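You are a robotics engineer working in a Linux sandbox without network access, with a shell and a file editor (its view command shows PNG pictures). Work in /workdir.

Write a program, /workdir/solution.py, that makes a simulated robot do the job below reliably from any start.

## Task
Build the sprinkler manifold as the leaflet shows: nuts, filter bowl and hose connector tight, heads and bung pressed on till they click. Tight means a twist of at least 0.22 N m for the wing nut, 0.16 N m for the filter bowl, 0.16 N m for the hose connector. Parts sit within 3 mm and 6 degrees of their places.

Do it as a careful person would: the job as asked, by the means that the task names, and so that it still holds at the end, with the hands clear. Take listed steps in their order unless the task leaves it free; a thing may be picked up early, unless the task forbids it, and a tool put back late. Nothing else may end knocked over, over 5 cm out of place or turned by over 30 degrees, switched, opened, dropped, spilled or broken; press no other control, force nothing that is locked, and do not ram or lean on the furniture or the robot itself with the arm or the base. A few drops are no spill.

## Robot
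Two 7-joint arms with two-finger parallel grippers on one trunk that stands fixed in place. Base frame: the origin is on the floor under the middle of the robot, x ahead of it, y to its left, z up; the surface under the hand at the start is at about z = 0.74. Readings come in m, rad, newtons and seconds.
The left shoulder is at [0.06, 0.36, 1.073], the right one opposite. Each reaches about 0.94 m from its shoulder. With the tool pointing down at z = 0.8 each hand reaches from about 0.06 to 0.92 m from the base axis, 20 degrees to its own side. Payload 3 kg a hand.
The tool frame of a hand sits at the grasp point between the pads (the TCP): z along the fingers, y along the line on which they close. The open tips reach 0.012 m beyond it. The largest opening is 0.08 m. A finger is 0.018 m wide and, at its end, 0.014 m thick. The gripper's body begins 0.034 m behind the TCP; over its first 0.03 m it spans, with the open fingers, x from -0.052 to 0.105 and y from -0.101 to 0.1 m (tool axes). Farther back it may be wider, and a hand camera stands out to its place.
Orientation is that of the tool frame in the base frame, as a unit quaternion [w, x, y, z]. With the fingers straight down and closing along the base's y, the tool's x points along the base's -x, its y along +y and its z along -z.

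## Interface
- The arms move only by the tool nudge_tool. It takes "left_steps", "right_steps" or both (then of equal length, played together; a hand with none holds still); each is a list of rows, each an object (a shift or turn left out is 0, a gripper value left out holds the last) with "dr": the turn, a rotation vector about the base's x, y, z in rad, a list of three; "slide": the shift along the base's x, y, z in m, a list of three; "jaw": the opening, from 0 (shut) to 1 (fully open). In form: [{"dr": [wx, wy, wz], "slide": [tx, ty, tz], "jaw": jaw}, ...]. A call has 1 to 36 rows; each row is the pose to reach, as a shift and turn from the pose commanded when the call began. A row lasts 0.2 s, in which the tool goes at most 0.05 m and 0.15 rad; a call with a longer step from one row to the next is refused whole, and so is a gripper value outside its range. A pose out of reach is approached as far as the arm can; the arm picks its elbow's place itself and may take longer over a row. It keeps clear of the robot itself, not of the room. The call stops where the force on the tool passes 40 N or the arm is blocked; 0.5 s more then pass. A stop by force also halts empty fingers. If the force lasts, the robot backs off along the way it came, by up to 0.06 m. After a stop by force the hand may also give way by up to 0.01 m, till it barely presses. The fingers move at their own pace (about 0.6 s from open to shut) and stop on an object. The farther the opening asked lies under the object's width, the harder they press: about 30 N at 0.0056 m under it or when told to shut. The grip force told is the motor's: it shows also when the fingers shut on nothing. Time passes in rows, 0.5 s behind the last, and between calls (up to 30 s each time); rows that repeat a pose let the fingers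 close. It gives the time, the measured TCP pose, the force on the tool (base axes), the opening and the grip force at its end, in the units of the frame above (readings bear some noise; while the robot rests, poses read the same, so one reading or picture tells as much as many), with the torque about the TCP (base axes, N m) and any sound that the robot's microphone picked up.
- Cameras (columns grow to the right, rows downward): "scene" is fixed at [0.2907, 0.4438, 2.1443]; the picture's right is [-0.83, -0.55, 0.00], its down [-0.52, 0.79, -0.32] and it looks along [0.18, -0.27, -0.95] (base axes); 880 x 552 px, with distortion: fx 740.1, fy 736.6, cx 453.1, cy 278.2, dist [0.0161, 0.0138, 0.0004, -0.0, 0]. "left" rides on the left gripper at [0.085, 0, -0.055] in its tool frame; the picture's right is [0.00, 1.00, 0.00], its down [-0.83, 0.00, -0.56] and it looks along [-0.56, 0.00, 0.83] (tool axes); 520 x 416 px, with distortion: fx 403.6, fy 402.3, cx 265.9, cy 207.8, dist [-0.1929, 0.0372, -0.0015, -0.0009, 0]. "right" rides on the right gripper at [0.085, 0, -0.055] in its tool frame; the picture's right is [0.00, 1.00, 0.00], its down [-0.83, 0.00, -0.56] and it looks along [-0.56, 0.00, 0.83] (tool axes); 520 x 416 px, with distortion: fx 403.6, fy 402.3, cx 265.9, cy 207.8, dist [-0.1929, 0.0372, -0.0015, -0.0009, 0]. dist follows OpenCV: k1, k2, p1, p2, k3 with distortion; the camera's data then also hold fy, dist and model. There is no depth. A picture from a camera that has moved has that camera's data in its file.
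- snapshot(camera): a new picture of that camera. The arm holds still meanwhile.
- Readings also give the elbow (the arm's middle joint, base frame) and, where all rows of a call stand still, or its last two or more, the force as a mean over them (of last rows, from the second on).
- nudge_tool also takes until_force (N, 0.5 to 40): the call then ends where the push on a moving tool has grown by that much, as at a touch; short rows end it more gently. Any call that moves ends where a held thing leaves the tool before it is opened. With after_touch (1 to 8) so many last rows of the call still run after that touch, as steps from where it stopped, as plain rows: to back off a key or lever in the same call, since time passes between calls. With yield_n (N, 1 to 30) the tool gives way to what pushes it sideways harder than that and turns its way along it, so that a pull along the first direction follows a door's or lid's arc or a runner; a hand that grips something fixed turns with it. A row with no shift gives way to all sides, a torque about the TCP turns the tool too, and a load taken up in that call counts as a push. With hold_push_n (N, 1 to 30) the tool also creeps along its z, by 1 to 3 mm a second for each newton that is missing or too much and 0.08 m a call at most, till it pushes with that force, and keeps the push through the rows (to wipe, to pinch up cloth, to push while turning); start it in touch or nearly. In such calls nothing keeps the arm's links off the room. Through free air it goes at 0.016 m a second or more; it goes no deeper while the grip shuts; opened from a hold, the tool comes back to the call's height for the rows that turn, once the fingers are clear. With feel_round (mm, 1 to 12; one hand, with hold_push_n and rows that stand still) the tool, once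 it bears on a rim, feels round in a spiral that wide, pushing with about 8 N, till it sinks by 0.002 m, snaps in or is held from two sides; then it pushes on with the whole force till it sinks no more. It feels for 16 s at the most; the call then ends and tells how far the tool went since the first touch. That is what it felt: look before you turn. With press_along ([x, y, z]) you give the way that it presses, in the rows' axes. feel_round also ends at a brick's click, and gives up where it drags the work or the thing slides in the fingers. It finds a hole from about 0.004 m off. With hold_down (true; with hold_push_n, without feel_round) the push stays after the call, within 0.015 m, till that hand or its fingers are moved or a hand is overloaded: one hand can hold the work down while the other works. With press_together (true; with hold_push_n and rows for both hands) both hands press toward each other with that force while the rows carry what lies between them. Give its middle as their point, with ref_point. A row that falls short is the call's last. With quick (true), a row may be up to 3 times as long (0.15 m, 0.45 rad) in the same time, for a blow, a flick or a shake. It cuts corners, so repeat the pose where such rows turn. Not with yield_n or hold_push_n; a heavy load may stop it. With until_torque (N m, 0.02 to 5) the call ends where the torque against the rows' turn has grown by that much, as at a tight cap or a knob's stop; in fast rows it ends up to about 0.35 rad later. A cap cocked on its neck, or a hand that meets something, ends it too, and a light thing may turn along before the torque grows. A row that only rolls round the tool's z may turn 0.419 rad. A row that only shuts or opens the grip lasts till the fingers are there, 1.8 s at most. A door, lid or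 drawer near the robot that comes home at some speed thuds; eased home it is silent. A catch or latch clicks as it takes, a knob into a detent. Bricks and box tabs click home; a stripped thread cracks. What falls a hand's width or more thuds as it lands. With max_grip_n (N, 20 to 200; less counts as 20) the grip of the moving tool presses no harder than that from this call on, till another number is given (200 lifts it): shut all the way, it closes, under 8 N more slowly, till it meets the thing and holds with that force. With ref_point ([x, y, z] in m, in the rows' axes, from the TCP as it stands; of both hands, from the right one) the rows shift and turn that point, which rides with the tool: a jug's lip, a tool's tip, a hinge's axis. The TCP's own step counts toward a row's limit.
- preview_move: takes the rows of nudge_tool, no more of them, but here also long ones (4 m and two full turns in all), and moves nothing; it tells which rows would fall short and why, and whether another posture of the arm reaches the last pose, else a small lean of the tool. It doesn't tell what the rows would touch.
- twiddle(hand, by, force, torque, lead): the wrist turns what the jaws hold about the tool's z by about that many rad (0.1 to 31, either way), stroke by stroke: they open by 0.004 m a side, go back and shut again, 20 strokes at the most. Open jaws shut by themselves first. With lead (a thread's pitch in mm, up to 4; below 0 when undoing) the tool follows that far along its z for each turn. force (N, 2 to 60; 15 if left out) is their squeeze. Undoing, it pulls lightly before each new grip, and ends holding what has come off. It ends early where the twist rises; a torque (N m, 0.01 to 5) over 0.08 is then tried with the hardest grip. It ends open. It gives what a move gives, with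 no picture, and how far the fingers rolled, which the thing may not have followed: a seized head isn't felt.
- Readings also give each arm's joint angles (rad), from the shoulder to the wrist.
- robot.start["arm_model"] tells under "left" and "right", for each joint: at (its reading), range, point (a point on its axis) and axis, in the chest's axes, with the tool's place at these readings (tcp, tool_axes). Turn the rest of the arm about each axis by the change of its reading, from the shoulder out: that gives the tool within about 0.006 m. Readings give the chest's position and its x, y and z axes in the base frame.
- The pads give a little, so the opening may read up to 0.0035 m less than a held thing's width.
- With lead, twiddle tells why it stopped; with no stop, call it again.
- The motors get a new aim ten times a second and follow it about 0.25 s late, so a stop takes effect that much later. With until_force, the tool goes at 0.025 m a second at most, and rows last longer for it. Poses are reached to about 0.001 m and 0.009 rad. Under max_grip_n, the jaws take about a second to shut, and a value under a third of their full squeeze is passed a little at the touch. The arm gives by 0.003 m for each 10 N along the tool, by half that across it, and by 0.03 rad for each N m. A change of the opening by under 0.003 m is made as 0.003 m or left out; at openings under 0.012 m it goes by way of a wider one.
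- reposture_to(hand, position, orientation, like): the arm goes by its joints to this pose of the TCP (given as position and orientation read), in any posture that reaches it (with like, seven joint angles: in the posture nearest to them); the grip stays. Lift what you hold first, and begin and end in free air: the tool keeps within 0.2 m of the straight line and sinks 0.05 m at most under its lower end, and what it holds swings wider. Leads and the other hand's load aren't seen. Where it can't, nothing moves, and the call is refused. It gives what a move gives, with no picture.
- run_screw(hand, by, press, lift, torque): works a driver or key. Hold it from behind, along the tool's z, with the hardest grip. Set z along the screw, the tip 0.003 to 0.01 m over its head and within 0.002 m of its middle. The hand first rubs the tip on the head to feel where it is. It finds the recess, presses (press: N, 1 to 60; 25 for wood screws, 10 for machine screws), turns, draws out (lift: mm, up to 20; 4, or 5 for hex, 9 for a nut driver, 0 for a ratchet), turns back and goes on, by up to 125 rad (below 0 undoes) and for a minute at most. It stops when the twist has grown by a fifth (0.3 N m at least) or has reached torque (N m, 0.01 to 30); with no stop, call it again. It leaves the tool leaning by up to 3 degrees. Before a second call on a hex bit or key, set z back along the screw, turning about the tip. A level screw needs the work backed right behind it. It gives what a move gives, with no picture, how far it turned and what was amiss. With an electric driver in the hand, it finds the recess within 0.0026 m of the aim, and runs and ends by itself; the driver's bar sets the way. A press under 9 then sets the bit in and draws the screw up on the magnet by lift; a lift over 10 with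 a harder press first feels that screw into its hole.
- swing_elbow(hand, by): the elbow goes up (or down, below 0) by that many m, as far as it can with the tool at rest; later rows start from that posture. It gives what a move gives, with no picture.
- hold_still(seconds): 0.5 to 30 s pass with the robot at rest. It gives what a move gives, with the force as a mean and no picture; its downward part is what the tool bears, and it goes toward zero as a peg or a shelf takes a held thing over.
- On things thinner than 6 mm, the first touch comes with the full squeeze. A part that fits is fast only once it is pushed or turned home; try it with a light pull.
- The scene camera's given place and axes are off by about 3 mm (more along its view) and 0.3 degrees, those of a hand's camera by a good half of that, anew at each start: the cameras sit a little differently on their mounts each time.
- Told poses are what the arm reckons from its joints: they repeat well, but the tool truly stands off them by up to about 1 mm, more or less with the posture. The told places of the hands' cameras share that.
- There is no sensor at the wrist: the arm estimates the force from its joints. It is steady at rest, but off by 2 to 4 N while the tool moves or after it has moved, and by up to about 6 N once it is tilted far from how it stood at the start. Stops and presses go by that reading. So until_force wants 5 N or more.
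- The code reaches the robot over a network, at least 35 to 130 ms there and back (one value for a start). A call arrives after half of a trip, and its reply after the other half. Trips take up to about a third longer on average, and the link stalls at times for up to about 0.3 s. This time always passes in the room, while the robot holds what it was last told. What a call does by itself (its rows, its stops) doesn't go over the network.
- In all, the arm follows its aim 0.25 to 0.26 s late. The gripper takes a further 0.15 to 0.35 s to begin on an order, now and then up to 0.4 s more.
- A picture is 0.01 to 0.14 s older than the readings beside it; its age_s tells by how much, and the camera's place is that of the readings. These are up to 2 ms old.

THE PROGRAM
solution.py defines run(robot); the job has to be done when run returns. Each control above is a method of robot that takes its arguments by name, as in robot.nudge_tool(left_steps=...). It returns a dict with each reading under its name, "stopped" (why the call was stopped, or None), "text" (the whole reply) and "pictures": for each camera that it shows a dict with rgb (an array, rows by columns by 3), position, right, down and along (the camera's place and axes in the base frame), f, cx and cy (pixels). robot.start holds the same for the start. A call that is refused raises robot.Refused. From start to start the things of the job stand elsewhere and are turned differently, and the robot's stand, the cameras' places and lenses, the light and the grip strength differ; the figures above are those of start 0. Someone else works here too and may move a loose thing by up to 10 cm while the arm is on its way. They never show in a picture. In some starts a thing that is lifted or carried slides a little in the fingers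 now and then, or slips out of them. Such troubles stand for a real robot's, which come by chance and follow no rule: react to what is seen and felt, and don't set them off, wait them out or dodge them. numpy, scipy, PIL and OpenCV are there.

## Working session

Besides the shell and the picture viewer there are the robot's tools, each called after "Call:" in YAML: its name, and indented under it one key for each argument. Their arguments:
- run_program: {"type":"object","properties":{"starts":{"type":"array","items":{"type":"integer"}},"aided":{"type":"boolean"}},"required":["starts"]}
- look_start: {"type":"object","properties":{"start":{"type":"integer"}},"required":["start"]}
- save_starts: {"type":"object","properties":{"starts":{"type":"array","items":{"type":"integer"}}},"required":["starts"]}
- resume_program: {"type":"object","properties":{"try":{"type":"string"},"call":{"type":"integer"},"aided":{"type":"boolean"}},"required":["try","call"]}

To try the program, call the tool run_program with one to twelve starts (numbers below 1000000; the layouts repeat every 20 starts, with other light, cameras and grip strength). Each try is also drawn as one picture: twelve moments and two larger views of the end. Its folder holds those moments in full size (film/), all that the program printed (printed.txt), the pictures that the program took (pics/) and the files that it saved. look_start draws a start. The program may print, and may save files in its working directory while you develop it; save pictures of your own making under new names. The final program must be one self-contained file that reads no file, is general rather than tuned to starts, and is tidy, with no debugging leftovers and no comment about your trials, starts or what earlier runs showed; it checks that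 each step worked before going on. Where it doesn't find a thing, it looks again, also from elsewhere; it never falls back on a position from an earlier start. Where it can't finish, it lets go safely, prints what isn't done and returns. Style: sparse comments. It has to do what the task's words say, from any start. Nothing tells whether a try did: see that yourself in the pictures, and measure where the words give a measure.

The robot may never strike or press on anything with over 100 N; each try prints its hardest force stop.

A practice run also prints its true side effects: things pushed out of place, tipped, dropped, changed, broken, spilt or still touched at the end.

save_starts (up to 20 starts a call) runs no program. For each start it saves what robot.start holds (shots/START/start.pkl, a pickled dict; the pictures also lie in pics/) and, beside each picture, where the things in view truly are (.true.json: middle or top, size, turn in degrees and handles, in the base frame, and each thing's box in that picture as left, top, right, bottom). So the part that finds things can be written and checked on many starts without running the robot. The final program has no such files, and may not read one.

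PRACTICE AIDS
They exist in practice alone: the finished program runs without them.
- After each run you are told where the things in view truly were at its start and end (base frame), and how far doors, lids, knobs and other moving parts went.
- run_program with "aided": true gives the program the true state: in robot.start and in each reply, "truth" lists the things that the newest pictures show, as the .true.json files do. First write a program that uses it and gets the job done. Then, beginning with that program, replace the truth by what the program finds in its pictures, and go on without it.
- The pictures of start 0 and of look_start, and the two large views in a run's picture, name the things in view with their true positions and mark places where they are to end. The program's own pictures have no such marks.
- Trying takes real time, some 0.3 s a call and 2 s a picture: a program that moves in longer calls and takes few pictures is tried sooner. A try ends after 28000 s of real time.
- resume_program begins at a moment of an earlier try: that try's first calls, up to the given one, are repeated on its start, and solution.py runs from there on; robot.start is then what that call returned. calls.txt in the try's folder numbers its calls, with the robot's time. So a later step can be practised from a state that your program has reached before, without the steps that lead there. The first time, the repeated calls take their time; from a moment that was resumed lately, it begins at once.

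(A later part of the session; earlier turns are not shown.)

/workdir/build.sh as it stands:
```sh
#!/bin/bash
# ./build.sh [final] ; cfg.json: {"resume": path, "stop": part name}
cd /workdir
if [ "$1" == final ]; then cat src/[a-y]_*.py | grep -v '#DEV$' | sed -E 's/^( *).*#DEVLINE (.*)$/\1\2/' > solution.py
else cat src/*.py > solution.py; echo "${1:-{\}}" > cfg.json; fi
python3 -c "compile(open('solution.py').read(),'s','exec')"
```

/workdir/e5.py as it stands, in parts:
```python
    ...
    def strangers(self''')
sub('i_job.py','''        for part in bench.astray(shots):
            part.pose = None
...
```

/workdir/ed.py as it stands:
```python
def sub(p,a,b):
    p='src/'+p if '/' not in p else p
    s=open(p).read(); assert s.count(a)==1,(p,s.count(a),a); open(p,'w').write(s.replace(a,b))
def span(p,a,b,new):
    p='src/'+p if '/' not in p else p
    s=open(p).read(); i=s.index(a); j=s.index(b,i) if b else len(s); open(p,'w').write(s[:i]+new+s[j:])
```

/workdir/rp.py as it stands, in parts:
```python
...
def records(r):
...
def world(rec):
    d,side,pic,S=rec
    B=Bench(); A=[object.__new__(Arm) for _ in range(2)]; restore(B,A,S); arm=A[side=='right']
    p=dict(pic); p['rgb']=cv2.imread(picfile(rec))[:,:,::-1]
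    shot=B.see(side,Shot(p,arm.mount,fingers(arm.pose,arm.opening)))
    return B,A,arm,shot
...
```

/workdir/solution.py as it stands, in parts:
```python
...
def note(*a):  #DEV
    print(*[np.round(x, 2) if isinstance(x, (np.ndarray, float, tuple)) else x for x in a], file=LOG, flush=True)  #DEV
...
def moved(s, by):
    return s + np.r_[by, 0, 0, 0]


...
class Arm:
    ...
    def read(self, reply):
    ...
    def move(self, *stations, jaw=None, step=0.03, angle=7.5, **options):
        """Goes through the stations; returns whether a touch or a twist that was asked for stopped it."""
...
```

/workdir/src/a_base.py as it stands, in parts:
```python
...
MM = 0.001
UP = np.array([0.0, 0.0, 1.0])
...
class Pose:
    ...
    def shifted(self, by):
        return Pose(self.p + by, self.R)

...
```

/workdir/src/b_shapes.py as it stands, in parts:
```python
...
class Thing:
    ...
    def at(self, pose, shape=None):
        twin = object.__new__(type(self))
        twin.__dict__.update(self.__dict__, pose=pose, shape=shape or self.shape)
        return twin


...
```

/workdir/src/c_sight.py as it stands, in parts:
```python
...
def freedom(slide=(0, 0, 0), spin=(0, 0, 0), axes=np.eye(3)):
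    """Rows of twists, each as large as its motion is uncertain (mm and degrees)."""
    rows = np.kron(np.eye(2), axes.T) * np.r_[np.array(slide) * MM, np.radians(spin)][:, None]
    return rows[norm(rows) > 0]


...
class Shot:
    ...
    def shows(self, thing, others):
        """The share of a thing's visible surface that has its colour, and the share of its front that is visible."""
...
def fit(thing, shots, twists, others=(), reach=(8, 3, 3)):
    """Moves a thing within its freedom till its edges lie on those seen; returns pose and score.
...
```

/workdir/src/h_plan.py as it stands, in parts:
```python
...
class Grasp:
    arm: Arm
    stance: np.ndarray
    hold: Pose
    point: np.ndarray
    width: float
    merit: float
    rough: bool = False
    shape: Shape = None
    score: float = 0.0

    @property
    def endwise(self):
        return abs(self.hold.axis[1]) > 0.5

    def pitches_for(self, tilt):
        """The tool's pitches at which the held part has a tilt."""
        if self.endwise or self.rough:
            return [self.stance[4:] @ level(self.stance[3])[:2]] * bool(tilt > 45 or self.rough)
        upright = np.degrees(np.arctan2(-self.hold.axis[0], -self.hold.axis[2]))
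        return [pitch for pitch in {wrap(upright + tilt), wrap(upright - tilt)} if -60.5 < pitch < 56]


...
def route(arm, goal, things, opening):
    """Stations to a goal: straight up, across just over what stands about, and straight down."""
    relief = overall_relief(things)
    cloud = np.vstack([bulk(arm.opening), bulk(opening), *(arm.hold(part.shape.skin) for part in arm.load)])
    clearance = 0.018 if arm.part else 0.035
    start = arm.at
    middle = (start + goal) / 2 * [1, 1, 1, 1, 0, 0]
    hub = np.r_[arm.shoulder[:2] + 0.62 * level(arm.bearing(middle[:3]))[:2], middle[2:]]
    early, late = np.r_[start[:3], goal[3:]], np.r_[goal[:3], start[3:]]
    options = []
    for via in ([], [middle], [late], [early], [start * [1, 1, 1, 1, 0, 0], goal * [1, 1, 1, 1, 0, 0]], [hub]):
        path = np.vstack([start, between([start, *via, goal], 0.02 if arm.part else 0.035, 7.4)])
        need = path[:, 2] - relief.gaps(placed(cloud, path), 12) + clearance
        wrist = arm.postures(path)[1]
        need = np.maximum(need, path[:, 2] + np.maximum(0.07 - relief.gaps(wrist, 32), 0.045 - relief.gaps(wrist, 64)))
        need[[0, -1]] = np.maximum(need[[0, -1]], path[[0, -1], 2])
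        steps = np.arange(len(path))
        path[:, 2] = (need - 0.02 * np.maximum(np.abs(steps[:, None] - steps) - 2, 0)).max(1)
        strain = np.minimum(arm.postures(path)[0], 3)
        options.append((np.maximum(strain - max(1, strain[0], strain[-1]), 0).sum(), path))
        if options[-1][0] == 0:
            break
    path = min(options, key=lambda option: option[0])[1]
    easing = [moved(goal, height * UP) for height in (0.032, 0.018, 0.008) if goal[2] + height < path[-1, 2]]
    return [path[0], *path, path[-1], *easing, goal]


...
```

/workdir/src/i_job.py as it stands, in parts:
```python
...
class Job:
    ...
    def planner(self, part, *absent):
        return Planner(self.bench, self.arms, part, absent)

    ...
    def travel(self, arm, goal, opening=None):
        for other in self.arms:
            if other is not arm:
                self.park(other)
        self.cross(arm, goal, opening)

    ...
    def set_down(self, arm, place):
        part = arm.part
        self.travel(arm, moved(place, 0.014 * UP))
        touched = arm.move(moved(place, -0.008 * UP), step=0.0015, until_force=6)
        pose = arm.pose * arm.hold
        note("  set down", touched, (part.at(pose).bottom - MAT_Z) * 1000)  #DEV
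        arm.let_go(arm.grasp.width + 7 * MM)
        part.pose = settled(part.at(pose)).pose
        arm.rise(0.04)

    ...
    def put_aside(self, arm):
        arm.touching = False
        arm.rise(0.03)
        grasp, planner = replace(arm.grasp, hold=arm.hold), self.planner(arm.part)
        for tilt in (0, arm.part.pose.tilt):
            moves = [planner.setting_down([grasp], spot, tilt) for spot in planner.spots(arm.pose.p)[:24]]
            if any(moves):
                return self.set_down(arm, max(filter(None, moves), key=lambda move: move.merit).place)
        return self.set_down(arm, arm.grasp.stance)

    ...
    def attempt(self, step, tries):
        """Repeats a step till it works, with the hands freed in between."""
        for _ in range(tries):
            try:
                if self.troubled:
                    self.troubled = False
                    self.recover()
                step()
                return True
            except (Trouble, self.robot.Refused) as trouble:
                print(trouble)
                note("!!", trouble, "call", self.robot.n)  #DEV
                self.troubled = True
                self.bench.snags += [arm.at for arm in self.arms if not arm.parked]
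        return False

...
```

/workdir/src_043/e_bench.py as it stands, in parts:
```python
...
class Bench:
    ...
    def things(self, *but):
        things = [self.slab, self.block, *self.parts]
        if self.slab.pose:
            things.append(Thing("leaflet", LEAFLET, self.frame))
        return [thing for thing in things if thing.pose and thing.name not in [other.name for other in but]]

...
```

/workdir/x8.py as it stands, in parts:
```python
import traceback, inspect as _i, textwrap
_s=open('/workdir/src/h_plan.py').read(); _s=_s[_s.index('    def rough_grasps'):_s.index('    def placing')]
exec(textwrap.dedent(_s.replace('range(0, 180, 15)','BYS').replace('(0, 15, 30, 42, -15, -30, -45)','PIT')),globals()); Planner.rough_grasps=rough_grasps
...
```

```bash
cd /workdir && ./py rp.py 045_start136 597,599 "" 0 ro; sed -n 594,606p runs/045_start136/calls.txt | cut -c1-260; cat src/e_bench.py | sed -n 1,75p
```

```text
594 1366.0 s nudge_tool
595 1369.2 s nudge_tool
596 1370.4 s nudge_tool
597 1370.5 s snapshot
598 1375.2 s nudge_tool
599 1375.8 s snapshot
600 1376.8 s nudge_tool
601 1381.7 s nudge_tool
602 1382.9 s nudge_tool
603 1385.0 s nudge_tool
604 1385.8 s nudge_tool
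605 1386.6 s nudge_tool
606 1391.8 s nudge_tool
# ---------------------------------------------------------------- what is known of the bench

class Bench:
    def __init__(self):
        self.slab = Thing("slab", SLAB, None, "pale")
        self.block = Thing("riser block", BLOCK, None, "wood")
        self.frame = Pose([0.72, 0, MAT_Z], about_z(-90))
        self.parts = parts_in_order()
        self.pipe = self.parts[0]
        self.tints = {}
        self.snags = []  # stances in which something went wrong

    @property
    def lead(self):
        """The thing by which the assembly is followed."""
        return self.pipe if self.pipe.mounted else self.slab

    def things(self, *but):
        things = [self.slab, self.block, *self.parts]
        if self.slab.pose:
            things.append(Thing("leaflet", LEAFLET, self.frame))
        return [thing for thing in things if thing.pose and thing.name not in [other.name for other in but]]

    def obstacles(self, *but):
        return self.things(*but) + [Thing("mat", MAT, self.frame), Thing("table", TABLE, self.frame)]

    def loose(self):
        return [part for part in self.parts if not part.mounted]

    def under(self, head):
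        return next(part for part in self.parts if part.is_riser and part.seat[0] == head.seat[0])

    def goal(self, part):
        base = self.slab.pose * Pose([0, 0, SLAB_TOP * MM])
        if part.shape is PIPE:
            return base
        if part.shape is HEAD and self.under(part).mounted:
            foot = self.under(part).pose(part.seat - self.under(part).seat)
        else:
            foot = (base if part.shape is NUT else self.pipe.pose)(part.seat)
        return Pose(foot, about_z(base.yaw + 90))

    def see(self, camera, shot):
        """Adds colour classes to a shot, with the mat as the reference."""
        grid = np.stack(np.meshgrid(*[np.arange(1.5, n, 4) for n in shot.size]), -1)
        u, v, _ = cv2.resize(self.frame.inverse()(shot.ground(grid, TABLE_Z)), shot.size).transpose(2, 0, 1)
        shot.bench = (np.abs(u) < 0.62) & (v > (-0.208 if self.slab.pose else -0.3)) & (v < 0.45)
        soft = cv2.GaussianBlur(shot.rgb.astype(np.float32), (0, 0), 0.8) + 8
        bare = soft[(np.abs(u) < 0.43) & (np.abs(v) < 0.18) & ~shot.draw(self.things() + shot.blinds, 5)][::5]
        if camera in self.tints:
            bare = unclipped(bare, self.tints[camera])
            bare = bare[np.ptp(np.log(bare / self.tints[camera]), axis=1) < 0.09]
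        else:
            sound = bare[bare.max(1) < WHITE]
            bare = unclipped(bare, np.median(sound[sound[:, 0] >= np.percentile(sound[:, 0], 85)], axis=0))
            bare = bare[bare[:, 1] >= np.median(bare[:, 1])]
        if len(bare) > 500 or camera not in self.tints:
            self.tints[camera] = np.median(bare[bare[:, 1] >= np.percentile(bare[:, 1], 20)], axis=0)
        shot.colours = colour_classes(unclipped(soft, self.tints[camera]), self.tints[camera])
        return shot

    def astray(self, shots):
        """Loose parts that the shots should show but don't."""
        gone = []
        for part in (part for part in self.loose() if part.pose):
            views = [shot.shows(part, self.things(part)) for shot in shots if shot.faces(part)]
            views = [colour for colour, visible in views if visible > 0.7]
            if views and min(views) < 0.15:
                gone.append(part)
                note("  astray", part.name, views)  #DEV
        return gone

    def stud(self, nut, shot, load=()):
        """How far a nut's stud is seen from where it is thought to be, and how well it is seen."""
        stud = Thing("stud", STUD, self.goal(nut))
```

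View /workdir/v/a.png

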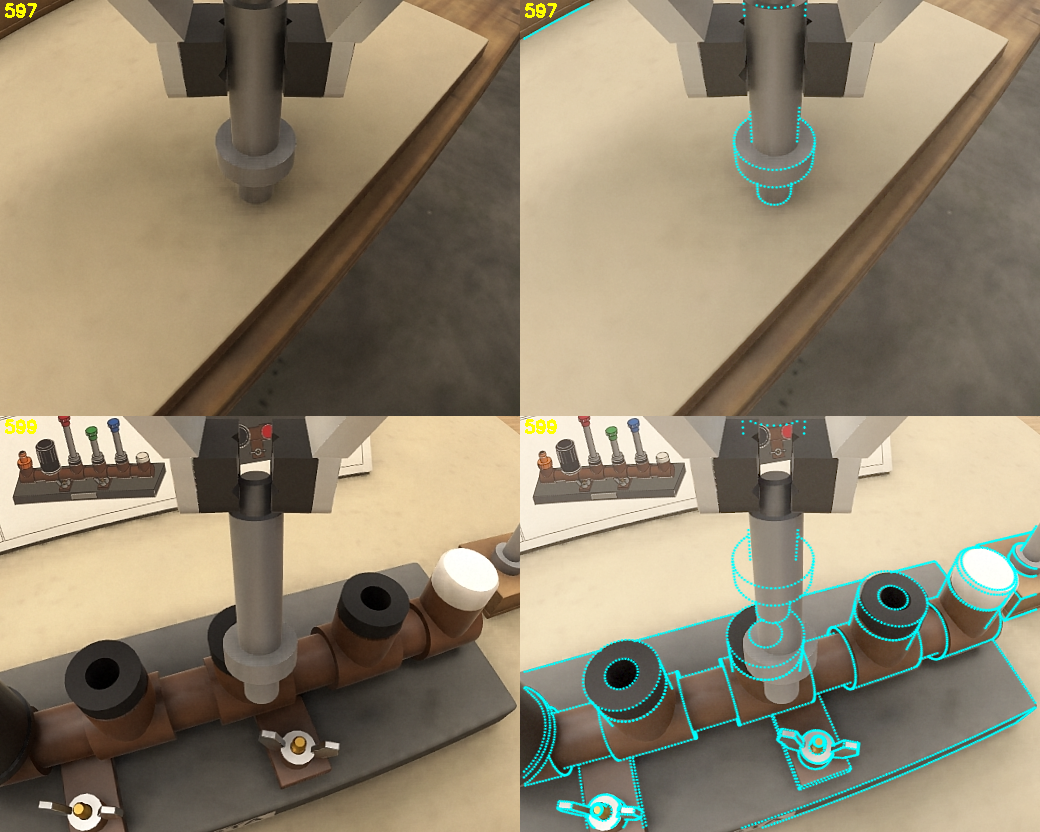

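```bash
cd /workdir && cat > t28.py <<'E'
from rp import *
R=records('045_start136'); B,A,arm,shot=world(R[599])
part,=arm.load; others=B.things(part)
loose = np.vstack([freedom((3, 0, 3), (0, 5, 0), arm.pose.R), freedom((0, 0.4, 0), axes=arm.pose.R)])
print(arm.opening, arm.at)
for drop in (0,8,16,24,32,40):
    pose,score=fit(part.at(part.pose.shifted(-drop*MM*UP)),[shot],loose,others,(20,8,3,3))
    print(drop,round(score,2),((pose.p-part.pose.p)*1000).round(1),round(pose.tilt,1),shot.shows(part.at(pose),others))
E
./py t28.py
```

```text
0.0113 [  0.66998204   0.12751772   0.90456671 -15.0128159    0.00816137  -0.12353786]
0 0.16 [-1.1  0.1 -0.5] 1.7 (np.float64(0.5232558139534884), np.float64(0.7631578947368421))
8 0.19 [ 3.6 -1.  -8.5] 2.4 (np.float64(0.5757575757575758), np.float64(0.8342245989304813))
16 0.23 [  5.3  -1.7 -16.7] 5.6 (np.float64(0.7291666666666666), np.float64(0.827027027027027))
24 0.31 [  0.5  -0.6 -25.6] 0.6 (np.float64(0.7070707070707071), np.float64(0.8074866310160428))
32 0.38 [ -3.6   0.5 -29.8] 8.1 (np.float64(0.693069306930693), np.float64(0.8144329896907216))
40 0.29 [ -1.   -0.2 -40. ] 3.1 (np.float64(0.9080459770114943), np.float64(0.7277486910994765))
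```

```bash
cd /workdir && cat > e7.py <<'E'
from ed import *
sub('h_plan.py','clearance = 0.018 if arm.part else 0.035','clearance = 0.018 if arm.part and not arm.grasp.rough else 0.035')
sub('h_plan.py','    rough: bool = False\n','    rough: bool = False  # the part may not sit as the hold says\n')
sub('i_job.py','self.travel(arm, moved(place, 0.014 * UP))','self.travel(arm, moved(place, (0.04 if arm.grasp.rough else 0.014) * UP))')
sub('i_job.py','''self.planner(arm.part)
        for tilt in (0, arm.part.pose.tilt):''','''self.planner(arm.part)
        arm.grasp.rough = True
        for tilt in (0, arm.part.pose.tilt):''')
E
python3 e7.py && ./build.sh final && awk 'length>120{print FILENAME": "FNR": "length}' solution.py; grep -n 'note(\|LOG\|DEV\|touched' solution.py; wc solution.py; cat src/b_shapes.py
```

```text
1674:        touched = arm.move(moved(place, -0.008 * UP), step=0.0015, until_force=6)
  2041  12161 101152 solution.py
# ---------------------------------------------------------------- shapes (drawn in mm)

def ring(radius, z, x=0.0, y=0.0, count=32):
    a = (np.arange(count) + 0.5) * 2 * np.pi / count
    return np.column_stack([x + radius * np.cos(a), y + radius * np.sin(a), np.full(count, float(z))])


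def drum(radius, bottom, top, *more, x=0.0, y=0.0):
    return np.vstack([ring(r, z, x, y) for r, z in ((radius, bottom), (radius, top), *more)])


def barrel(radius, left, right, height):
    return drum(radius, left, right)[:, [2, 1, 0]] + [0, 0, height]


def brick(xs, ys, zs):
    return np.array([(x, y, z) for x in xs for y in ys for z in zs], float)


def thinned(points, cell):
    return points[np.unique((points / cell).round(), axis=0, return_index=True)[1]]


class Shape:
    """A union of convex pieces; marks are level circles drawn on them, such as bores."""

    def __init__(self, *pieces, marks=(), step=1.5 * MM):
        self.pieces = [np.array(piece, float) * MM for piece in pieces]
        self.marks, self.step = marks, step
        self.hulls = [ConvexHull(piece) for piece in self.pieces]
        self.planes = [np.unique(hull.equations.round(7), axis=0) for hull in self.hulls]
        self.corners = np.vstack(self.pieces)
        self.middle = (self.corners.min(0) + self.corners.max(0)) / 2
        self.radius = norm(self.corners - self.middle).max()
        self.height = self.corners[:, 2].max()

    @cached_property
    def edges(self):
        """Points on the edges, each with its direction and the normals of its two faces."""
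        edges = []
        for hull in self.hulls:
            normals = hull.equations[:, :3]
            for i, (corners, others) in enumerate(zip(hull.simplices, hull.neighbors)):
                for k, j in enumerate(others):
                    if j > i and normals[i] @ normals[j] < 0.9999:
                        a, b = hull.points[np.delete(corners, k)]
                        count, way = int(np.ceil(norm(b - a) / self.step)), unit(b - a)
                        edges += [(a + (b - a) * (n + 0.5) / count, way, normals[i], normals[j]) for n in range(count)]
        for mark, facing in self.marks:
            for a, b in zip(mark * MM, np.roll(mark, 1, 0) * MM):
                edges.append(((a + b) / 2, unit(b - a), facing * UP, facing * UP))
        edges = np.array(edges)
        depth = np.min([(edges[:, 0] @ e[:, :3].T + e[:, 3]).max(1) for e in self.planes], 0)
        return edges[depth > -0.3 * MM]

    @cached_property
    def skin(self):
        points = []
        for hull in self.hulls:
            for a, b, c in hull.points[hull.simplices]:
                count = int(max(norm(b - a), norm(c - a), norm(c - b)) / (3 * self.step)) + 1
                m, n = np.triu_indices(count + 1)
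                points.append(a + (np.outer(m, b - a) + np.outer(count - n, c - a)) / count)
        return np.vstack([thinned(np.vstack(points), 3 * self.step), thinned(self.corners, 2 * MM)])

    def squeezed(self, across, share):
        M = np.eye(3) + (share - 1) * np.outer(across, across)
        return Shape(*(piece @ M / MM for piece in self.pieces), marks=[(mark @ M, side) for mark, side in self.marks])

    def outline(self, eye):
        """Points and directions of the edges that face the eye."""
        view = eye - self.edges[:, 0]
        first, second = ((view * self.edges[:, k]).sum(1) > 0 for k in (2, 3))
        cosine = (self.edges[:, 2] * self.edges[:, 3]).sum(1)
        crease = (cosine < 0.75) | (cosine > 0.99995)
        return self.edges[(first != second) | (crease & first), :2].transpose(1, 0, 2)

    def hides(self, points, eye, margin):
        hidden = np.zeros(len(points), bool)
        way = eye - points
        near = norm(np.cross(self.middle - points, unit(way))) < self.radius + abs(margin)
        if near.any():
            for e in self.planes:
                gap, slope = points[near] @ e[:, :3].T + e[:, 3] - margin, way[near] @ e[:, :3].T
                cross = -gap / np.where(np.abs(slope) < 1e-9, 1e-9, slope)
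                enter = np.where(slope < -1e-9, cross, 0).max(1).clip(0)
                hidden[near] |= enter < np.where(slope < -1e-9, 1, cross).min(1).clip(None, 1)
        return hidden


PORTS = dict(connector=-138, filter=-80, long=-20, short=35, medium=90, bung=140)
RISERS = dict(short=(80, "green"), medium=(100, "blue"), long=(120, "red"))
PORT_TOP, SLAB_TOP, STUD_TOP, LUG_TOP = 46, 25, 47, 6
STUD_X, STUD_Y, LUG_Y = 46, -35.7, -36
WING = [(6, 2.7), (12.2, 4.8), (16.9, 12.6), (15.8, 19), (9.9, 19), (6, 9.5)]

STUD = Shape(drum(2.9, -8, 15.8, (2.1, 16.8)), step=0.5 * MM)
SLAB = Shape(brick((-169.7, 169.7), (-54.7, 54.7), (0, SLAB_TOP - 1.4)),
             *(STUD.corners / MM + (x, STUD_Y, SLAB_TOP + LUG_TOP) for x in (-STUD_X, STUD_X)))
PIPE = Shape(barrel(12.5, -150, 150, 16),
             *(barrel(15.5, x - 17.5, x + 17.5, 16) for x in PORTS.values()),
             *(drum(14.5, 15, PORT_TOP, x=x) for name, x in PORTS.items() if name != "filter"),
             drum(23, 31, 35.6, x=PORTS["filter"]), drum(16.6, 25, PORT_TOP, x=PORTS["filter"]),
             *(brick((x - 12, x + 12), (-48, 0), (0, LUG_TOP)) for x in (-STUD_X, STUD_X)),
             marks=[(ring(12.3 if name == "filter" else 10.3, PORT_TOP, x), 1) for name, x in PORTS.items()]
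             + [(ring(3.6, LUG_TOP, x, LUG_Y, 16), 1) for x in (-STUD_X, STUD_X)])
NUT = Shape(drum(7.3, 0, 9.5), *([(x, s * y, z) for y, z in WING for x in (-1.5, 1.5)] for s in (-1, 1)),
            marks=[(ring(3.5, 0, count=16), -1), (ring(3.5, 9.5, count=16), 1)], step=MM)
SCREEN = Shape(drum(11.8, 0, 53, (10.8, 54)))
BOWL = Shape(drum(21, 0, 60, (17, 64)), marks=[(ring(17.3, 0), -1)])
CONNECTOR = Shape(drum(10, 0, 14), drum(16, 13, 26), drum(8, 25, 44, (6.5, 48)))
BUNG = Shape(drum(10, 0, 14), drum(14.5, 13, 24.5, (13, 26)))
GROMMET = Shape(drum(10, 0, 14), drum(14.5, 13, 23), marks=[(ring(6.2, 23), 1), (ring(6.2, 0), -1)])
HEAD = Shape(drum(8.5, 0, 14), drum(13, 13, 22, (4, 26)), marks=[(ring(4.6, 0), -1)])
BLOCK = Shape(brick((-85, 85), (-25, 25), (0, 24)))

# These three are drawn round the slab's middle.
MAT = Shape(brick((-450, 450), (-202, 386), (-12, 0)))
TABLE = Shape(brick((-750, 750), (-222, 500), (-40, -12)))
LEAFLET = Shape([(x, y, z) for x in (-214, 214) for y, z in ((166, 0), (316, 274), (330, 0))])

FINGER = Shape(brick((-9, 9), (0, 14.5), (-6, 12)),
               np.vstack([brick((-9, 9), (6, 14.5), (6,)), brick((-10.5, 10.5), (11, 25.5), (-22, -34))]))
HAND = Shape(np.vstack([brick((-21, 21), (-102, 102), (-34,)), brick((-32, 32), (-102, 102), (-95,))]),
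             brick((-53, -28), (-18, 18), (-46, -82)),
             brick((-13, 13), (-13, 13), (-13, 13)) @ turn([0, -0.594, 0]).T + [92, 0, -65],
             np.vstack([brick((22, 32), (-6, 6), (-88,)), brick((85, 95), (-6, 6), (-60,)), [(85, 0, -75)]]),
             np.vstack([drum(46, -95, -160), brick((-28, 28), (-98, 98), (-100, -145))]), step=2 * MM)


def riser_shape(length):
    return Shape(drum(5.75, 0, 19), drum(12, 18, 26), drum(6.75, 25, length - 8.5),
                 drum(4.4, length - 10, length - 1, (3.6, length)))


class Thing:
    round = is_riser = False

    def __init__(self, name, shape, pose=None, colour=None):
        self.name, self.shape, self.pose, self.colour = name, shape, pose, colour

    @property
    def centre(self):
        return self.pose(self.shape.middle)

    @property
    def bottom(self):
        return self.pose(self.shape.corners)[:, 2].min()

    def at(self, pose, shape=None):
        twin = object.__new__(type(self))
        twin.__dict__.update(self.__dict__, pose=pose, shape=shape or self.shape)
        return twin


class Part(Thing):
    """A loose part. Lengths are given in mm.

    seat: its foot's place on the pipe; rim: the height of what it goes into or over.
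    grip, side_grip: the height on its axis and the width at which it is taken upright and otherwise.
    rise: how far the fingers may reach below the grip; lying: the tilts at which it rests on its side.
    slack: the tilt from which it rights itself; pitch: the most that the hand may lean to mount it.
    push: the force that takes it home.
    """

    def __init__(self, name, shape, colour, seat, rim, grip, rise=9, side_grip=None, lying=(90,), slack=0,
                 pitch=32, push=0):
        super().__init__(name, shape, None, colour)
        self.seat, self.rim, self.rise = np.array(seat) * MM, rim * MM, rise * MM
        self.grip, self.side_grip = np.array(grip) * MM, np.array(side_grip or grip) * MM
        self.lying, self.slack, self.pitch, self.push = lying, slack, pitch, push
        self.round, self.clicks = shape not in (NUT, PIPE), shape in (BUNG, HEAD)
        self.is_riser = name.endswith("riser")
        self.handle = Pose([PORTS["long"] * MM, 0, 0], about_z(90)) if shape is PIPE else Pose()
        self.mounted = self.home = self.done = False

    @property
    def rolled(self):
        """Whether this is a wing nut that has sunk onto one wing."""
        return self.shape is NUT and abs(self.pose.R[2, 1]) > 0.15

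    @property
    def toppled(self):
        return self.rolled or (self.shape is NUT and 100 < self.pose.tilt < 140)


def parts_in_order():
    def port(name, z):
        return PORTS[name], 0, z

    parts = [Part("pipe", PIPE, "brown", (0, 0, 0), STUD_TOP - SLAB_TOP, (39.5, 29), rise=6.5)]
    parts += [Part(f"{side} wing nut", NUT, "pale", (x, STUD_Y, LUG_TOP), STUD_TOP - SLAB_TOP, (14.5, 33),
                   rise=7.5, slack=35)
              for side, x in (("left", -STUD_X), ("right", STUD_X))]
    parts += [Part("filter screen", SCREEN, "yellow", port("filter", 36), PORT_TOP, (45, 23.5), slack=8),
              Part("filter bowl", BOWL, "black", port("filter", 36), PORT_TOP, (50, 42), side_grip=(45, 42), slack=12),
              Part("bung", BUNG, "pale", port("bung", 32.4), PORT_TOP, (20, 28), rise=5.5, lying=(90, 71),
                   slack=12, push=34),
              Part("hose connector", CONNECTOR, "orange", port("connector", 32), PORT_TOP, (38, 16),
                   side_grip=(19.5, 31), lying=(90, 112), slack=10)]
    parts += [Part(f"{name} riser's grommet", GROMMET, "black", port(name, 33), PORT_TOP, (19, 29), rise=4.5,
                   lying=(73, 90), slack=12, push=34) for name in RISERS]
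    parts += [Part(f"{name} riser", riser_shape(length), "pale", port(name, 38), 56, (length - 24, 13.5),
                   lying=(90 + np.degrees(5.25 / (length - 35)),), pitch=56, push=34)
              for name, (length, _) in RISERS.items()]
    parts += [Part(f"{colour} head", HEAD, colour, port(name, length + 29), length + 38, (17.5, 25),
                   lying=(74, 90), slack=10, pitch=35, push=34) for name, (length, colour) in RISERS.items()]
    return parts


def fingers(tool, opening):
    return [Thing("finger", FINGER, tool * Pose([0, side * opening / 2, 0], about_z(90 - 90 * side)))
            for side in (1, -1)]
```

```bash
cd /workdir && cat > e7.py <<'E'
from ed import *
sub('i_job.py','        touched = arm.move(moved(place, -0.008 * UP)','        arm.move(moved(place, -0.008 * UP)')
sub('i_job.py','note("  set down", touched,','note("  set down", bool(arm.stopped),')
E
python3 e7.py && ./build.sh final && cat > und.py <<'E'
import ast,builtins,symtable,sys
src=open('solution.py').read()
top=symtable.symtable(src,'s','exec')
G={s.get_name() for s in top.get_symbols() if s.is_assigned() or s.is_imported() or s.is_namespace()}
used=set()
def walk(t):
    for s in t.get_symbols():
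        if s.is_referenced() and (s.is_global() or t is top):
            used.add(s.get_name())
            if s.get_name() not in G and not hasattr(builtins,s.get_name()): print('undefined',s.get_name(),'in',t.get_name())
        if t.get_type()=='function' and s.is_local() and not s.is_referenced() and not s.get_name().startswith(('_','.')):
            free=any(c.lookup(s.get_name()).is_free() for c in t.get_children() if s.get_name() in c.get_identifiers())
            if not free: print('unused local',s.get_name(),'in',t.get_name())
    for c in t.get_children(): walk(c)
walk(top)
print('unused globals',G-used)
tree=ast.parse(src)
loads={n.attr for n in ast.walk(tree) if isinstance(n,ast.Attribute) and isinstance(n.ctx,ast.Load)}
stores={n.attr for n in ast.walk(tree) if isinstance(n,ast.Attribute) and isinstance(n.ctx,ast.Store)}
meths={f.name for c in ast.walk(tree) if isinstance(c,ast.ClassDef) for f in c.body if isinstance(f,ast.FunctionDef)}
print('stored never read',stores-loads,'methods unused',{m for m in meths-loads if not m.startswith('__')})
selfs={n.attr for n in ast.walk(tree) if isinstance(n,ast.Attribute) and isinstance(n.value,ast.Name) and n.value.id in('self','arm','part','bench','grasp','shot','thing') and isinstance(n.ctx,ast.Load)}
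print('read never stored',selfs-stores-meths)
E
python3 und.py; cat src/d_find.py; sed -n 75,200p src/e_bench.py
```

```text
unused local x in drum
unused local y in drum
unused local ys in brick
unused local zs in brick
unused local way in edges
unused local s in genexpr
unused local tool in fingers
unused local opening in fingers
unused local soft in __init__
unused local thing in overlap
unused local yaw in right_way_round
unused local but in things
unused local score in refind
unused local shape in find
unused local colour in find
unused local colour in guesses
unused local rank in grasps
unused local yaws in grasps
unused local rise in rough_grasps
unused local yaws in rough_grasps
unused local away_from in clearings
unused local rise in gripping_stroke
unused local contact in gripping_stroke
unused local leans in fork_stroke
unused local stances in fork_stroke
unused local top in pressing
unused local arm in overview
unused local frame in overview
unused local places in overviews
unused local distance in begin
unused local spread in begin
unused local yaws in seated
unused local twists in seated
unused local grasp in put_aside
unused local tilt in put_aside
unused globals {'run'}
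stored never read set() methods unused set()
read never stored {'mean', 'stance', 'point', 'place', 'width', 'arm', '__dict__'}
# ---------------------------------------------------------------- finding things

def unclipped(rgb, mat):
    """Restores the channels in which the mat is overexposed from its blue."""
    lost = (rgb > WHITE) & ((rgb[..., 2:] < min(WHITE, 1.28 * mat[2])) | (mat[2] > 0.96 * WHITE))
    return np.where(lost, np.maximum(rgb, rgb[..., 2:] * mat / mat[2]), rgb)


def colour_classes(rgb, mat):
    """Sorts pixels by their tint and lightness against the mat's."""
    tone = np.log(rgb / mat)
    light, red, blue = tone[..., 1], tone[..., 0] - tone[..., 1], tone[..., 2] - tone[..., 1]
    plain = (blue < 0.33) & (np.abs(red) < 0.22)
    neutral, dull = plain & (blue - red > 0.075), plain & (blue - red > -0.12)
    orange = (red > 0.27) & (blue < -0.2) & (red - blue > 0.58)
    around = cv2.medianBlur(np.uint8(np.clip(128 + 100 * light[::4, ::4], 0, 255)), 25)
    shaded = dull & (light < cv2.resize(around / 100 - 1.28, light.shape[::-1]) - 0.22)
    black = (dull & (light < -0.85)) | (neutral & (light < -0.7))
    doubtful = (neutral | (shaded & (blue - red > -0.05))) & (light > -1.0)
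    return dict(red=(red > 0.38) & (red + blue > 0.4), green=(red < -0.22) & (blue < -0.1),
                blue=(red < -0.15) & (blue > 0.33), orange=orange,
                yellow=(red + blue < -0.1) & (np.abs(red) < 0.24),
                brown=(red + 0.7 * blue > 0.08) & (red < 0.42) & (light < -0.25) & ~orange,
                wood=(red > 0.06) & (red < 0.3) & (blue < 0),
                pale=(neutral | (shaded & (blue - red > 0.035))) & (light > -1.0),
                black=black, doubtful=doubtful, dim=black | doubtful)


MISTAKEN_FOR = dict(pale=("pale", "black", "brown", "blue"), dim=("pale", "black", "brown", "blue", "wood"),
                    black=("pale", "black", "brown", "wood"), brown=("wood", "orange", "red"), wood=("brown", "orange"))


class Clues:
    """What a picture says of where a thing of some colour may be, given the things that are known."""

    def __init__(self, shot, colour, known):
        self.shot = shot
        blind = shot.draw(shot.blinds, 3) | ~shot.bench
        similar = MISTAKEN_FOR.get(colour, ())
        self.mine = shot.colours[colour] & ~blind & ~shot.draw([t for t in known if t.colour in (None, *similar)], 2)
        self.other = ~(self.mine | blind | shot.draw(known, 2) | (shot.colours["doubtful"] & bool(similar)))

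    def window(self, thing, spare):
        """The thing's outline in a window round it, and the picture's clues there."""
        pixels = self.shot.project(thing.pose(thing.shape.corners))
        border = int(spare * np.ptp(pixels, axis=0).min()) + 2
        low, high = pixels.min(0).astype(int) - border, pixels.max(0).astype(int) + border + 1
        clues = np.zeros((2, *(high - low)[::-1]), bool)
        (left, top), (right, bottom) = np.clip([low, high], 0, self.shot.size)
        if left < right and top < bottom:
            for copy, whole in zip(clues, (self.mine, self.other)):
                copy[top - low[1]:bottom - low[1], left - low[0]:right - low[0]] = whole[top:bottom, left:right]
        return self.shot.draw([thing], 0, low, high - low), *clues, border

    def count(self, thing):
        """Pixels of its colour and of others within its outline, of its colour just outside, and in all."""
        if not self.shot.faces(thing):
            return np.zeros(4)
        inside, mine, other, border = self.window(thing, 0.25)
        near = cv2.dilate(inside.astype(np.uint8), np.ones((2 * border - 1,) * 2, np.uint8)) > 0
        return np.array([(inside & mine).sum(), (inside & other).sum(), (near & ~inside & mine).sum(), inside.sum()])

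    def slide(self, thing):
        """Shifts a thing to where its outline covers the most of its colour; also tells how much that is."""
        inside, mine, other, border = self.window(thing, 0.6)
        pattern = inside[border:-border, border:-border].astype(np.float32)
        votes = cv2.matchTemplate(mine.astype(np.float32) - other, pattern, cv2.TM_CCORR)
        shifts = np.stack(np.meshgrid(*[np.arange(-border, border + 1)] * 2), -1).reshape(-1, 2)
        shift = shifts[np.argmax(votes.ravel() - 0.02 * norm(shifts))]
        goal = self.shot.ground(self.shot.project(thing.centre) + shift, thing.centre[2])
        return votes.max(), thing.at(thing.pose.shifted(goal - thing.centre))

    def blobs(self, thing):
        """The middles of patches of its colour that are about as large as the thing."""
        _, _, stats, middles = cv2.connectedComponentsWithStats(self.mine.astype(np.uint8))
        areas, middles = stats[1:, 4], middles[1:]
        distance = norm(self.shot.ground(middles, MAT_Z + 0.02) - self.shot.pose.p) if len(areas) else 0
        areas = areas * (distance / self.shot.K[0, 0]) ** 2
        a, b, c = np.sort(np.ptp(thing.shape.corners, axis=0))
        fitting = (areas > 0.2 * a * b) & (areas < 4 * b * c)
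        return [(self, pixel, self.shot.ground(pixel, MAT_Z + 0.015)) for pixel in middles[fitting]]

    def cut(self, pixel):
        """How far out a pixel lies, where things are more likely cut off."""
        return np.abs(pixel / self.shot.size - (0.5, 0.42)).max()


def overlap(thing, clues):
    """How well outline and colour agree, and the largest share of the thing that a picture shows."""
    counts = np.array([c.count(thing) for c in clues])
    shares = counts / np.maximum(counts[:, 3:], 1)
    hit, missed, beside, _ = shares.sum(0)
    return hit / (hit + missed + beside + 0.05), (shares[:, 0] + shares[:, 1]).max()


def resting(thing, R, centre, support):
    z = support - ((thing.shape.corners - thing.shape.middle) @ R[2]).min()
    return thing.at(Pose(np.array([*centre[:2], z]) - R @ thing.shape.middle, R))


def settled(part):
    """A part as it comes to rest on the mat."""
    tilt = min((0, *part.lying, 180), key=lambda tilt: abs(tilt - part.pose.tilt))
    roll = about_z(19 * (part.shape is NUT and tilt == 90))
    return resting(part, attitude(part.pose.yaw, tilt) @ roll, part.centre, MAT_Z)


def rests(thing):
    """The attitudes in which a thing may lie about."""
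    if not isinstance(thing, Part):
        return attitude(range(-118, -60, 4), 0)
    if thing.shape is PIPE:
        return attitude(range(0, 360, 5), 0)
    ends = (0,) if thing.shape is SCREEN or thing.is_riser else (0, 180)
    ways = [attitude([0] if thing.round else range(0, 180, 15), tilt) for tilt in ends]
    ways += [attitude(range(0, 360, 15), tilt) for tilt in thing.lying]
    if thing.shape is NUT:
        ways += [ways[-1] @ about_z(20), ways[-1] @ about_z(-20), attitude(range(0, 360, 15), 121)]
    return np.vstack(ways)


def refit(thing, shots, others, slide=3, spin=6, reach=(6, 3, 3), lift=0):
    """Fits the level place and the yaw of a resting thing, and how far a wing nut has rolled."""
    turning = thing.pose.tilt % 179.9 > 1 or not thing.round
    twists = freedom((slide, slide, 0), (0, 0, spin * turning))
    if thing.shape is NUT and abs(thing.pose.tilt - 90) < 1:
        twists = np.vstack([twists, freedom(spin=(0, 0, spin), axes=thing.pose.R)])
    pose, score = fit(thing, shots, np.vstack([twists, freedom((0, 0, lift))]), others, reach)
    return thing.at(pose), score


def candidates(thing, clues, known, supports, near):
    """Scored guesses for a thing, one for each patch of its colour."""
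    found, spent = [], []
    blobs = [blob for c in clues for blob in c.blobs(thing)]
    for c, pixel, place in sorted(blobs, key=lambda blob: blob[0].cut(blob[1])):
        if near is not None and norm((place - near)[:2]) > 0.035 + thing.shape.radius:
            continue
        if any(c.shot.draw([guess], 3)[int(pixel[1]), int(pixel[0])] for guess in spent):
            continue
        guesses = []
        for R in rests(thing):
            rough = resting(thing, R, place, MAT_Z)
            rough = resting(thing, R, c.shot.ground(pixel, rough.centre[2]), MAT_Z)
            for support in supports(rough, 0.025):
                centre = c.shot.ground(pixel, rough.centre[2] + support - MAT_Z)
                guesses.append(c.slide(resting(thing, R, centre, support)))
        guesses.sort(key=lambda pair: -pair[0])
        guesses = [c.slide(guess)[1] for rank, (_, guess) in enumerate(guesses) if rank < 14 or
                   (guess.pose.tilt % 179.9 < 1 and thing.round)]
        guesses = [guess for guess in guesses if np.isclose(supports(guess, 0.006), guess.bottom, atol=MM).any()]
        guesses = sorted(((overlap(guess, clues)[0], guess) for guess in guesses), key=lambda pair: -pair[0])
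        tried, scored = [], []
        for agreement, guess in guesses:
            likely = agreement > max(0.33, guesses[0][0] - 0.25)
            if likely and len(tried) < 5 and not any(alike(guess, other) for other in tried):
                tried.append(guess)
                scored.append(judged(guess, clues, known))
        if scored:
            found.append(max(scored, key=lambda pair: pair[0]))
            spent += [found[-1][1]] * bool(found[-1][0] > 0.5 and thing.shape.radius < 0.08)
    return found


def judged(guess, clues, known, **options):
    guess, edges = refit(guess, [c.shot for c in clues if c.shot.faces(guess)], known, **options)
    agreement, shown = overlap(guess, clues)
    return (agreement + edges) / 2 * min(1, shown / 0.6), guess


def right_way_round(bowl, shots, known):
    """A lying bowl, with its closed end told by the ribs there."""
    def ribbing(shot, low):
        toward = heading(bowl.pose.inverse()(shot.pose.p))
        points = (20.5 * level(toward + np.arange(-60, 61)) + np.arange(low, low + 18)[:, None, None] * UP) * MM
        grey = np.sqrt(shot.rgb.mean(2, dtype=np.float32))
        profile = cv2.remap(grey, shot.project(bowl.pose(points)).astype(np.float32), None, cv2.INTER_LINEAR).mean(0)
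        return np.abs(profile - gaussian_filter1d(profile, 3)).mean()

    yaw = bowl.pose.yaw + 180 * (sum(ribbing(shot, 8) - ribbing(shot, 38) for shot in shots) > 0)
    starts = [resting(bowl, attitude(yaw, 90), bowl.centre + off * MM * level(yaw), bowl.bottom) for off in (-5, 0, 5)]
    return max((refit(start, shots, known) for start in starts), key=lambda pair: pair[1])[0]


def alike(a, b):
    period = 180 if a.shape is NUT and a.pose.tilt % 179.9 < 1 else 360
    return (abs(a.centre[2] - b.centre[2]) < MM and norm(a.pose.R[2] - b.pose.R[2]) < 0.05
            and abs(wrap(a.pose.yaw - b.pose.yaw, period)) < np.degrees(0.011 / a.shape.radius))


        stud = Thing("stud", STUD, self.goal(nut))
        pose, score = fit(stud, [shot], freedom((0.7, 0.7, 0)), [*self.things(self.slab, *load), *load])
        return pose.p - stud.pose.p, score

    def on_studs(self, shot):
        return max(self.stud(part, shot)[1] for part in self.parts if part.shape is NUT) > 0.5

    def shift(self, old, new):
        """Moves the slab with all that is mounted on it, as one of these has moved."""
        change = Pose(new.p, about_z(new.yaw - old.yaw)) * Pose(-old.p)
        for thing in (self.slab, *(part for part in self.parts if part.mounted)):
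            thing.pose = change * thing.pose

    def refind(self, thing, shots):
        """The pose of the slab or the block, found anew if it is not where it was."""
        known = self.things(thing)
        score, _ = judged(thing, [Clues(shot, thing.colour, known) for shot in shots], known, slide=1, spin=0.5)
        better = [guess for other, guess in self.guesses(thing, shots) if other > max(0.5, score + 0.04)]
        if better or score < 0.6: note("  refind", thing.name, score, [(g.pose.p - thing.pose.p) * 1000 for g in better[:1]])  #DEV
        return better[0].pose if better else thing.pose

    def strangers(self, shots, near):
        """Whether the shots agree that something unknown lies near a place."""
        places = []
        for shot in shots:
            odd = np.any([shot.colours[part.colour] for part in self.parts[1:]], axis=0) & shot.bench
            odd &= ~shot.draw(self.things() + shot.blinds, 9)
            _, _, stats, middles = cv2.connectedComponentsWithStats(cv2.erode(odd.astype(np.uint8), np.ones((3, 3))))
            for area, place in zip(stats[1:, 4], shot.ground(middles, MAT_Z + 0.01)[1:]):
                if area * (norm(place - shot.pose.p) / shot.K[0, 0]) ** 2 > 110e-6 and norm(place - near) < 0.13:
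                    places.append(place)
        if places: note("  strangers", self.frame.inverse()(places) * 1000)  #DEV
        return bool(places)

    def supports(self, thing, doubt):
        """Heights on which a thing may rest, when its place is known to within some doubt."""
        if not isinstance(thing, Part):
            return [MAT_Z]
        if thing.mounted:
            return [MAT_Z + SLAB_TOP * MM]
        sunk = thing.is_riser and thing.pose.tilt < 1
        heights = []
        for pose, half, top in ((self.block.pose, (0.085, 0.025), 6 if sunk else 24),
                                (self.slab.pose, (0.17, 0.055), SLAB_TOP), (self.frame, (0.45, 1), 0)):
            beyond = (np.abs(pose.inverse()(thing.centre)[:2]) - half).max() if pose else 1
            if beyond < doubt:
                heights.append(MAT_Z + top * MM)
            if beyond < -doubt:
                return heights
        return heights + [TABLE_Z]

    def find(self, wanted, shots, least=0.5):
        """Places the wanted things that the shots show, the surest first."""
        for bar in (0.7, 0.62, least):
            missing = [thing for thing in wanted if not thing.pose]
            guesses, taken = [], []
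            for shape, colour in dict.fromkeys((thing.shape, thing.colour) for thing in missing):
                kin = [thing for thing in missing if thing.shape is shape and thing.colour == colour]
                guesses += [(score, guess, kin) for score, guess in self.guesses(kin[0], shots)]
            for score, guess, kin in sorted(guesses, key=lambda entry: -entry[0]):
                free = [thing for thing in kin if not thing.pose]
                if score > (bar if taken else least) and free and not any(same_patch(guess, t, shots) for t in taken):
                    free[0].pose = guess.pose
                    free[0].score = score  #DEV
                    taken.append(free[0])
            if not taken:
                break

    def guesses(self, thing, shots, near=None, colour=None):
        known = self.things(thing)
        clues = [Clues(shot, colour or thing.colour, known) for shot in shots]
        found = candidates(thing, clues, known, self.supports, near)
        if thing.is_riser and self.block.pose:
            for hole in self.block.pose([(x, 0, 6 * MM) for x in (-0.06, 0, 0.06)]):
                if near is None or norm((hole - near)[:2]) < 0.03:
                    found.append(judged(thing.at(Pose(hole)), clues, known))
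        return sorted(found, key=lambda pair: -pair[0])


def same_patch(a, b, shots):
    if norm(a.centre - b.centre) > a.shape.radius + b.shape.radius + 0.03:
        return False
    masks = [(shot.draw([a]), shot.draw([b])) for shot in shots if shot.faces(a) and shot.faces(b)]
    return bool(masks) and min((m & n).sum() / max(1, min(m.sum(), n.sum())) for m, n in masks) > 0.45
```

```bash
cd /workdir && cat > e7.py <<'E'
from ed import *
sub('i_job.py','''            except (Trouble, self.robot.Refused) as trouble:
                print(trouble)
                note("!!", trouble, "call", self.robot.n)  #DEV
''','''            except Exception as trouble:  # whatever goes wrong, the hands have to be freed
                print(f"{type(trouble).__name__}: {trouble}")
                note("!!", trouble, "call", self.robot.n)  #DEV
                if not isinstance(trouble, Trouble): note("!!CRASH", __import__("traceback").format_exc())  #DEV
''')
E
python3 e7.py && ./build.sh final && python3 und.py | grep -v 'unused local'; tail -50 solution.py
```

```text
unused globals {'run'}
stored never read set() methods unused set()
read never stored {'arm', 'stance', 'point', 'place', 'width', '__dict__', 'mean'}
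            elif part:
                goal = self.bench.goal(part)
                part.mounted = bool(norm(((arm.pose * arm.hold).p - goal.p)[:2]) < 0.008)
                part.pose, self.stale = goal if part.mounted else None, not part.mounted
            if arm.part or arm.touching:
                arm.let_go(max(arm.opening, arm.grasp.width if arm.part else 0) + 0.008)
            if arm.at[2] < MAT_Z + 0.22 and arm.stopped != FELL_SHORT:
                arm.rise(0.03)

    def attempt(self, step, tries):
        """Repeats a step till it works, with the hands freed in between."""
        for _ in range(tries):
            try:
                if self.troubled:
                    self.troubled = False
                    self.recover()
                step()
                return True
            except Exception as trouble:  # whatever goes wrong, the hands have to be freed
                print(f"{type(trouble).__name__}: {trouble}")
                self.troubled = True
                self.bench.snags += [arm.at for arm in self.arms if not arm.parked]
        return False

    def mount(self, part):
        if self.stale:
            self.survey()
        if part.mounted:
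            self.height_of(part)
        self.fasten(part, None if part.mounted else self.bring(part))
        part.done, self.bench.snags = True, []

    def build(self):
        if self.attempt(self.begin, 2):
            for part in self.bench.parts:
                if not self.attempt(partial(self.mount, part), 8):
                    break
        for arm in self.arms:
            self.attempt(partial(self.park, arm), 3)


def run(robot):
    job = Job(robot)
    job.build()
    undone = [part.name for part in job.bench.parts if not part.done]
    if undone:
        print("Not done:", ", ".join(undone))
    for part in job.bench.parts:
        if part.done and part.clicks and not part.home:
            print(f"The {part.name} is pressed down, but no click was heard.")
```

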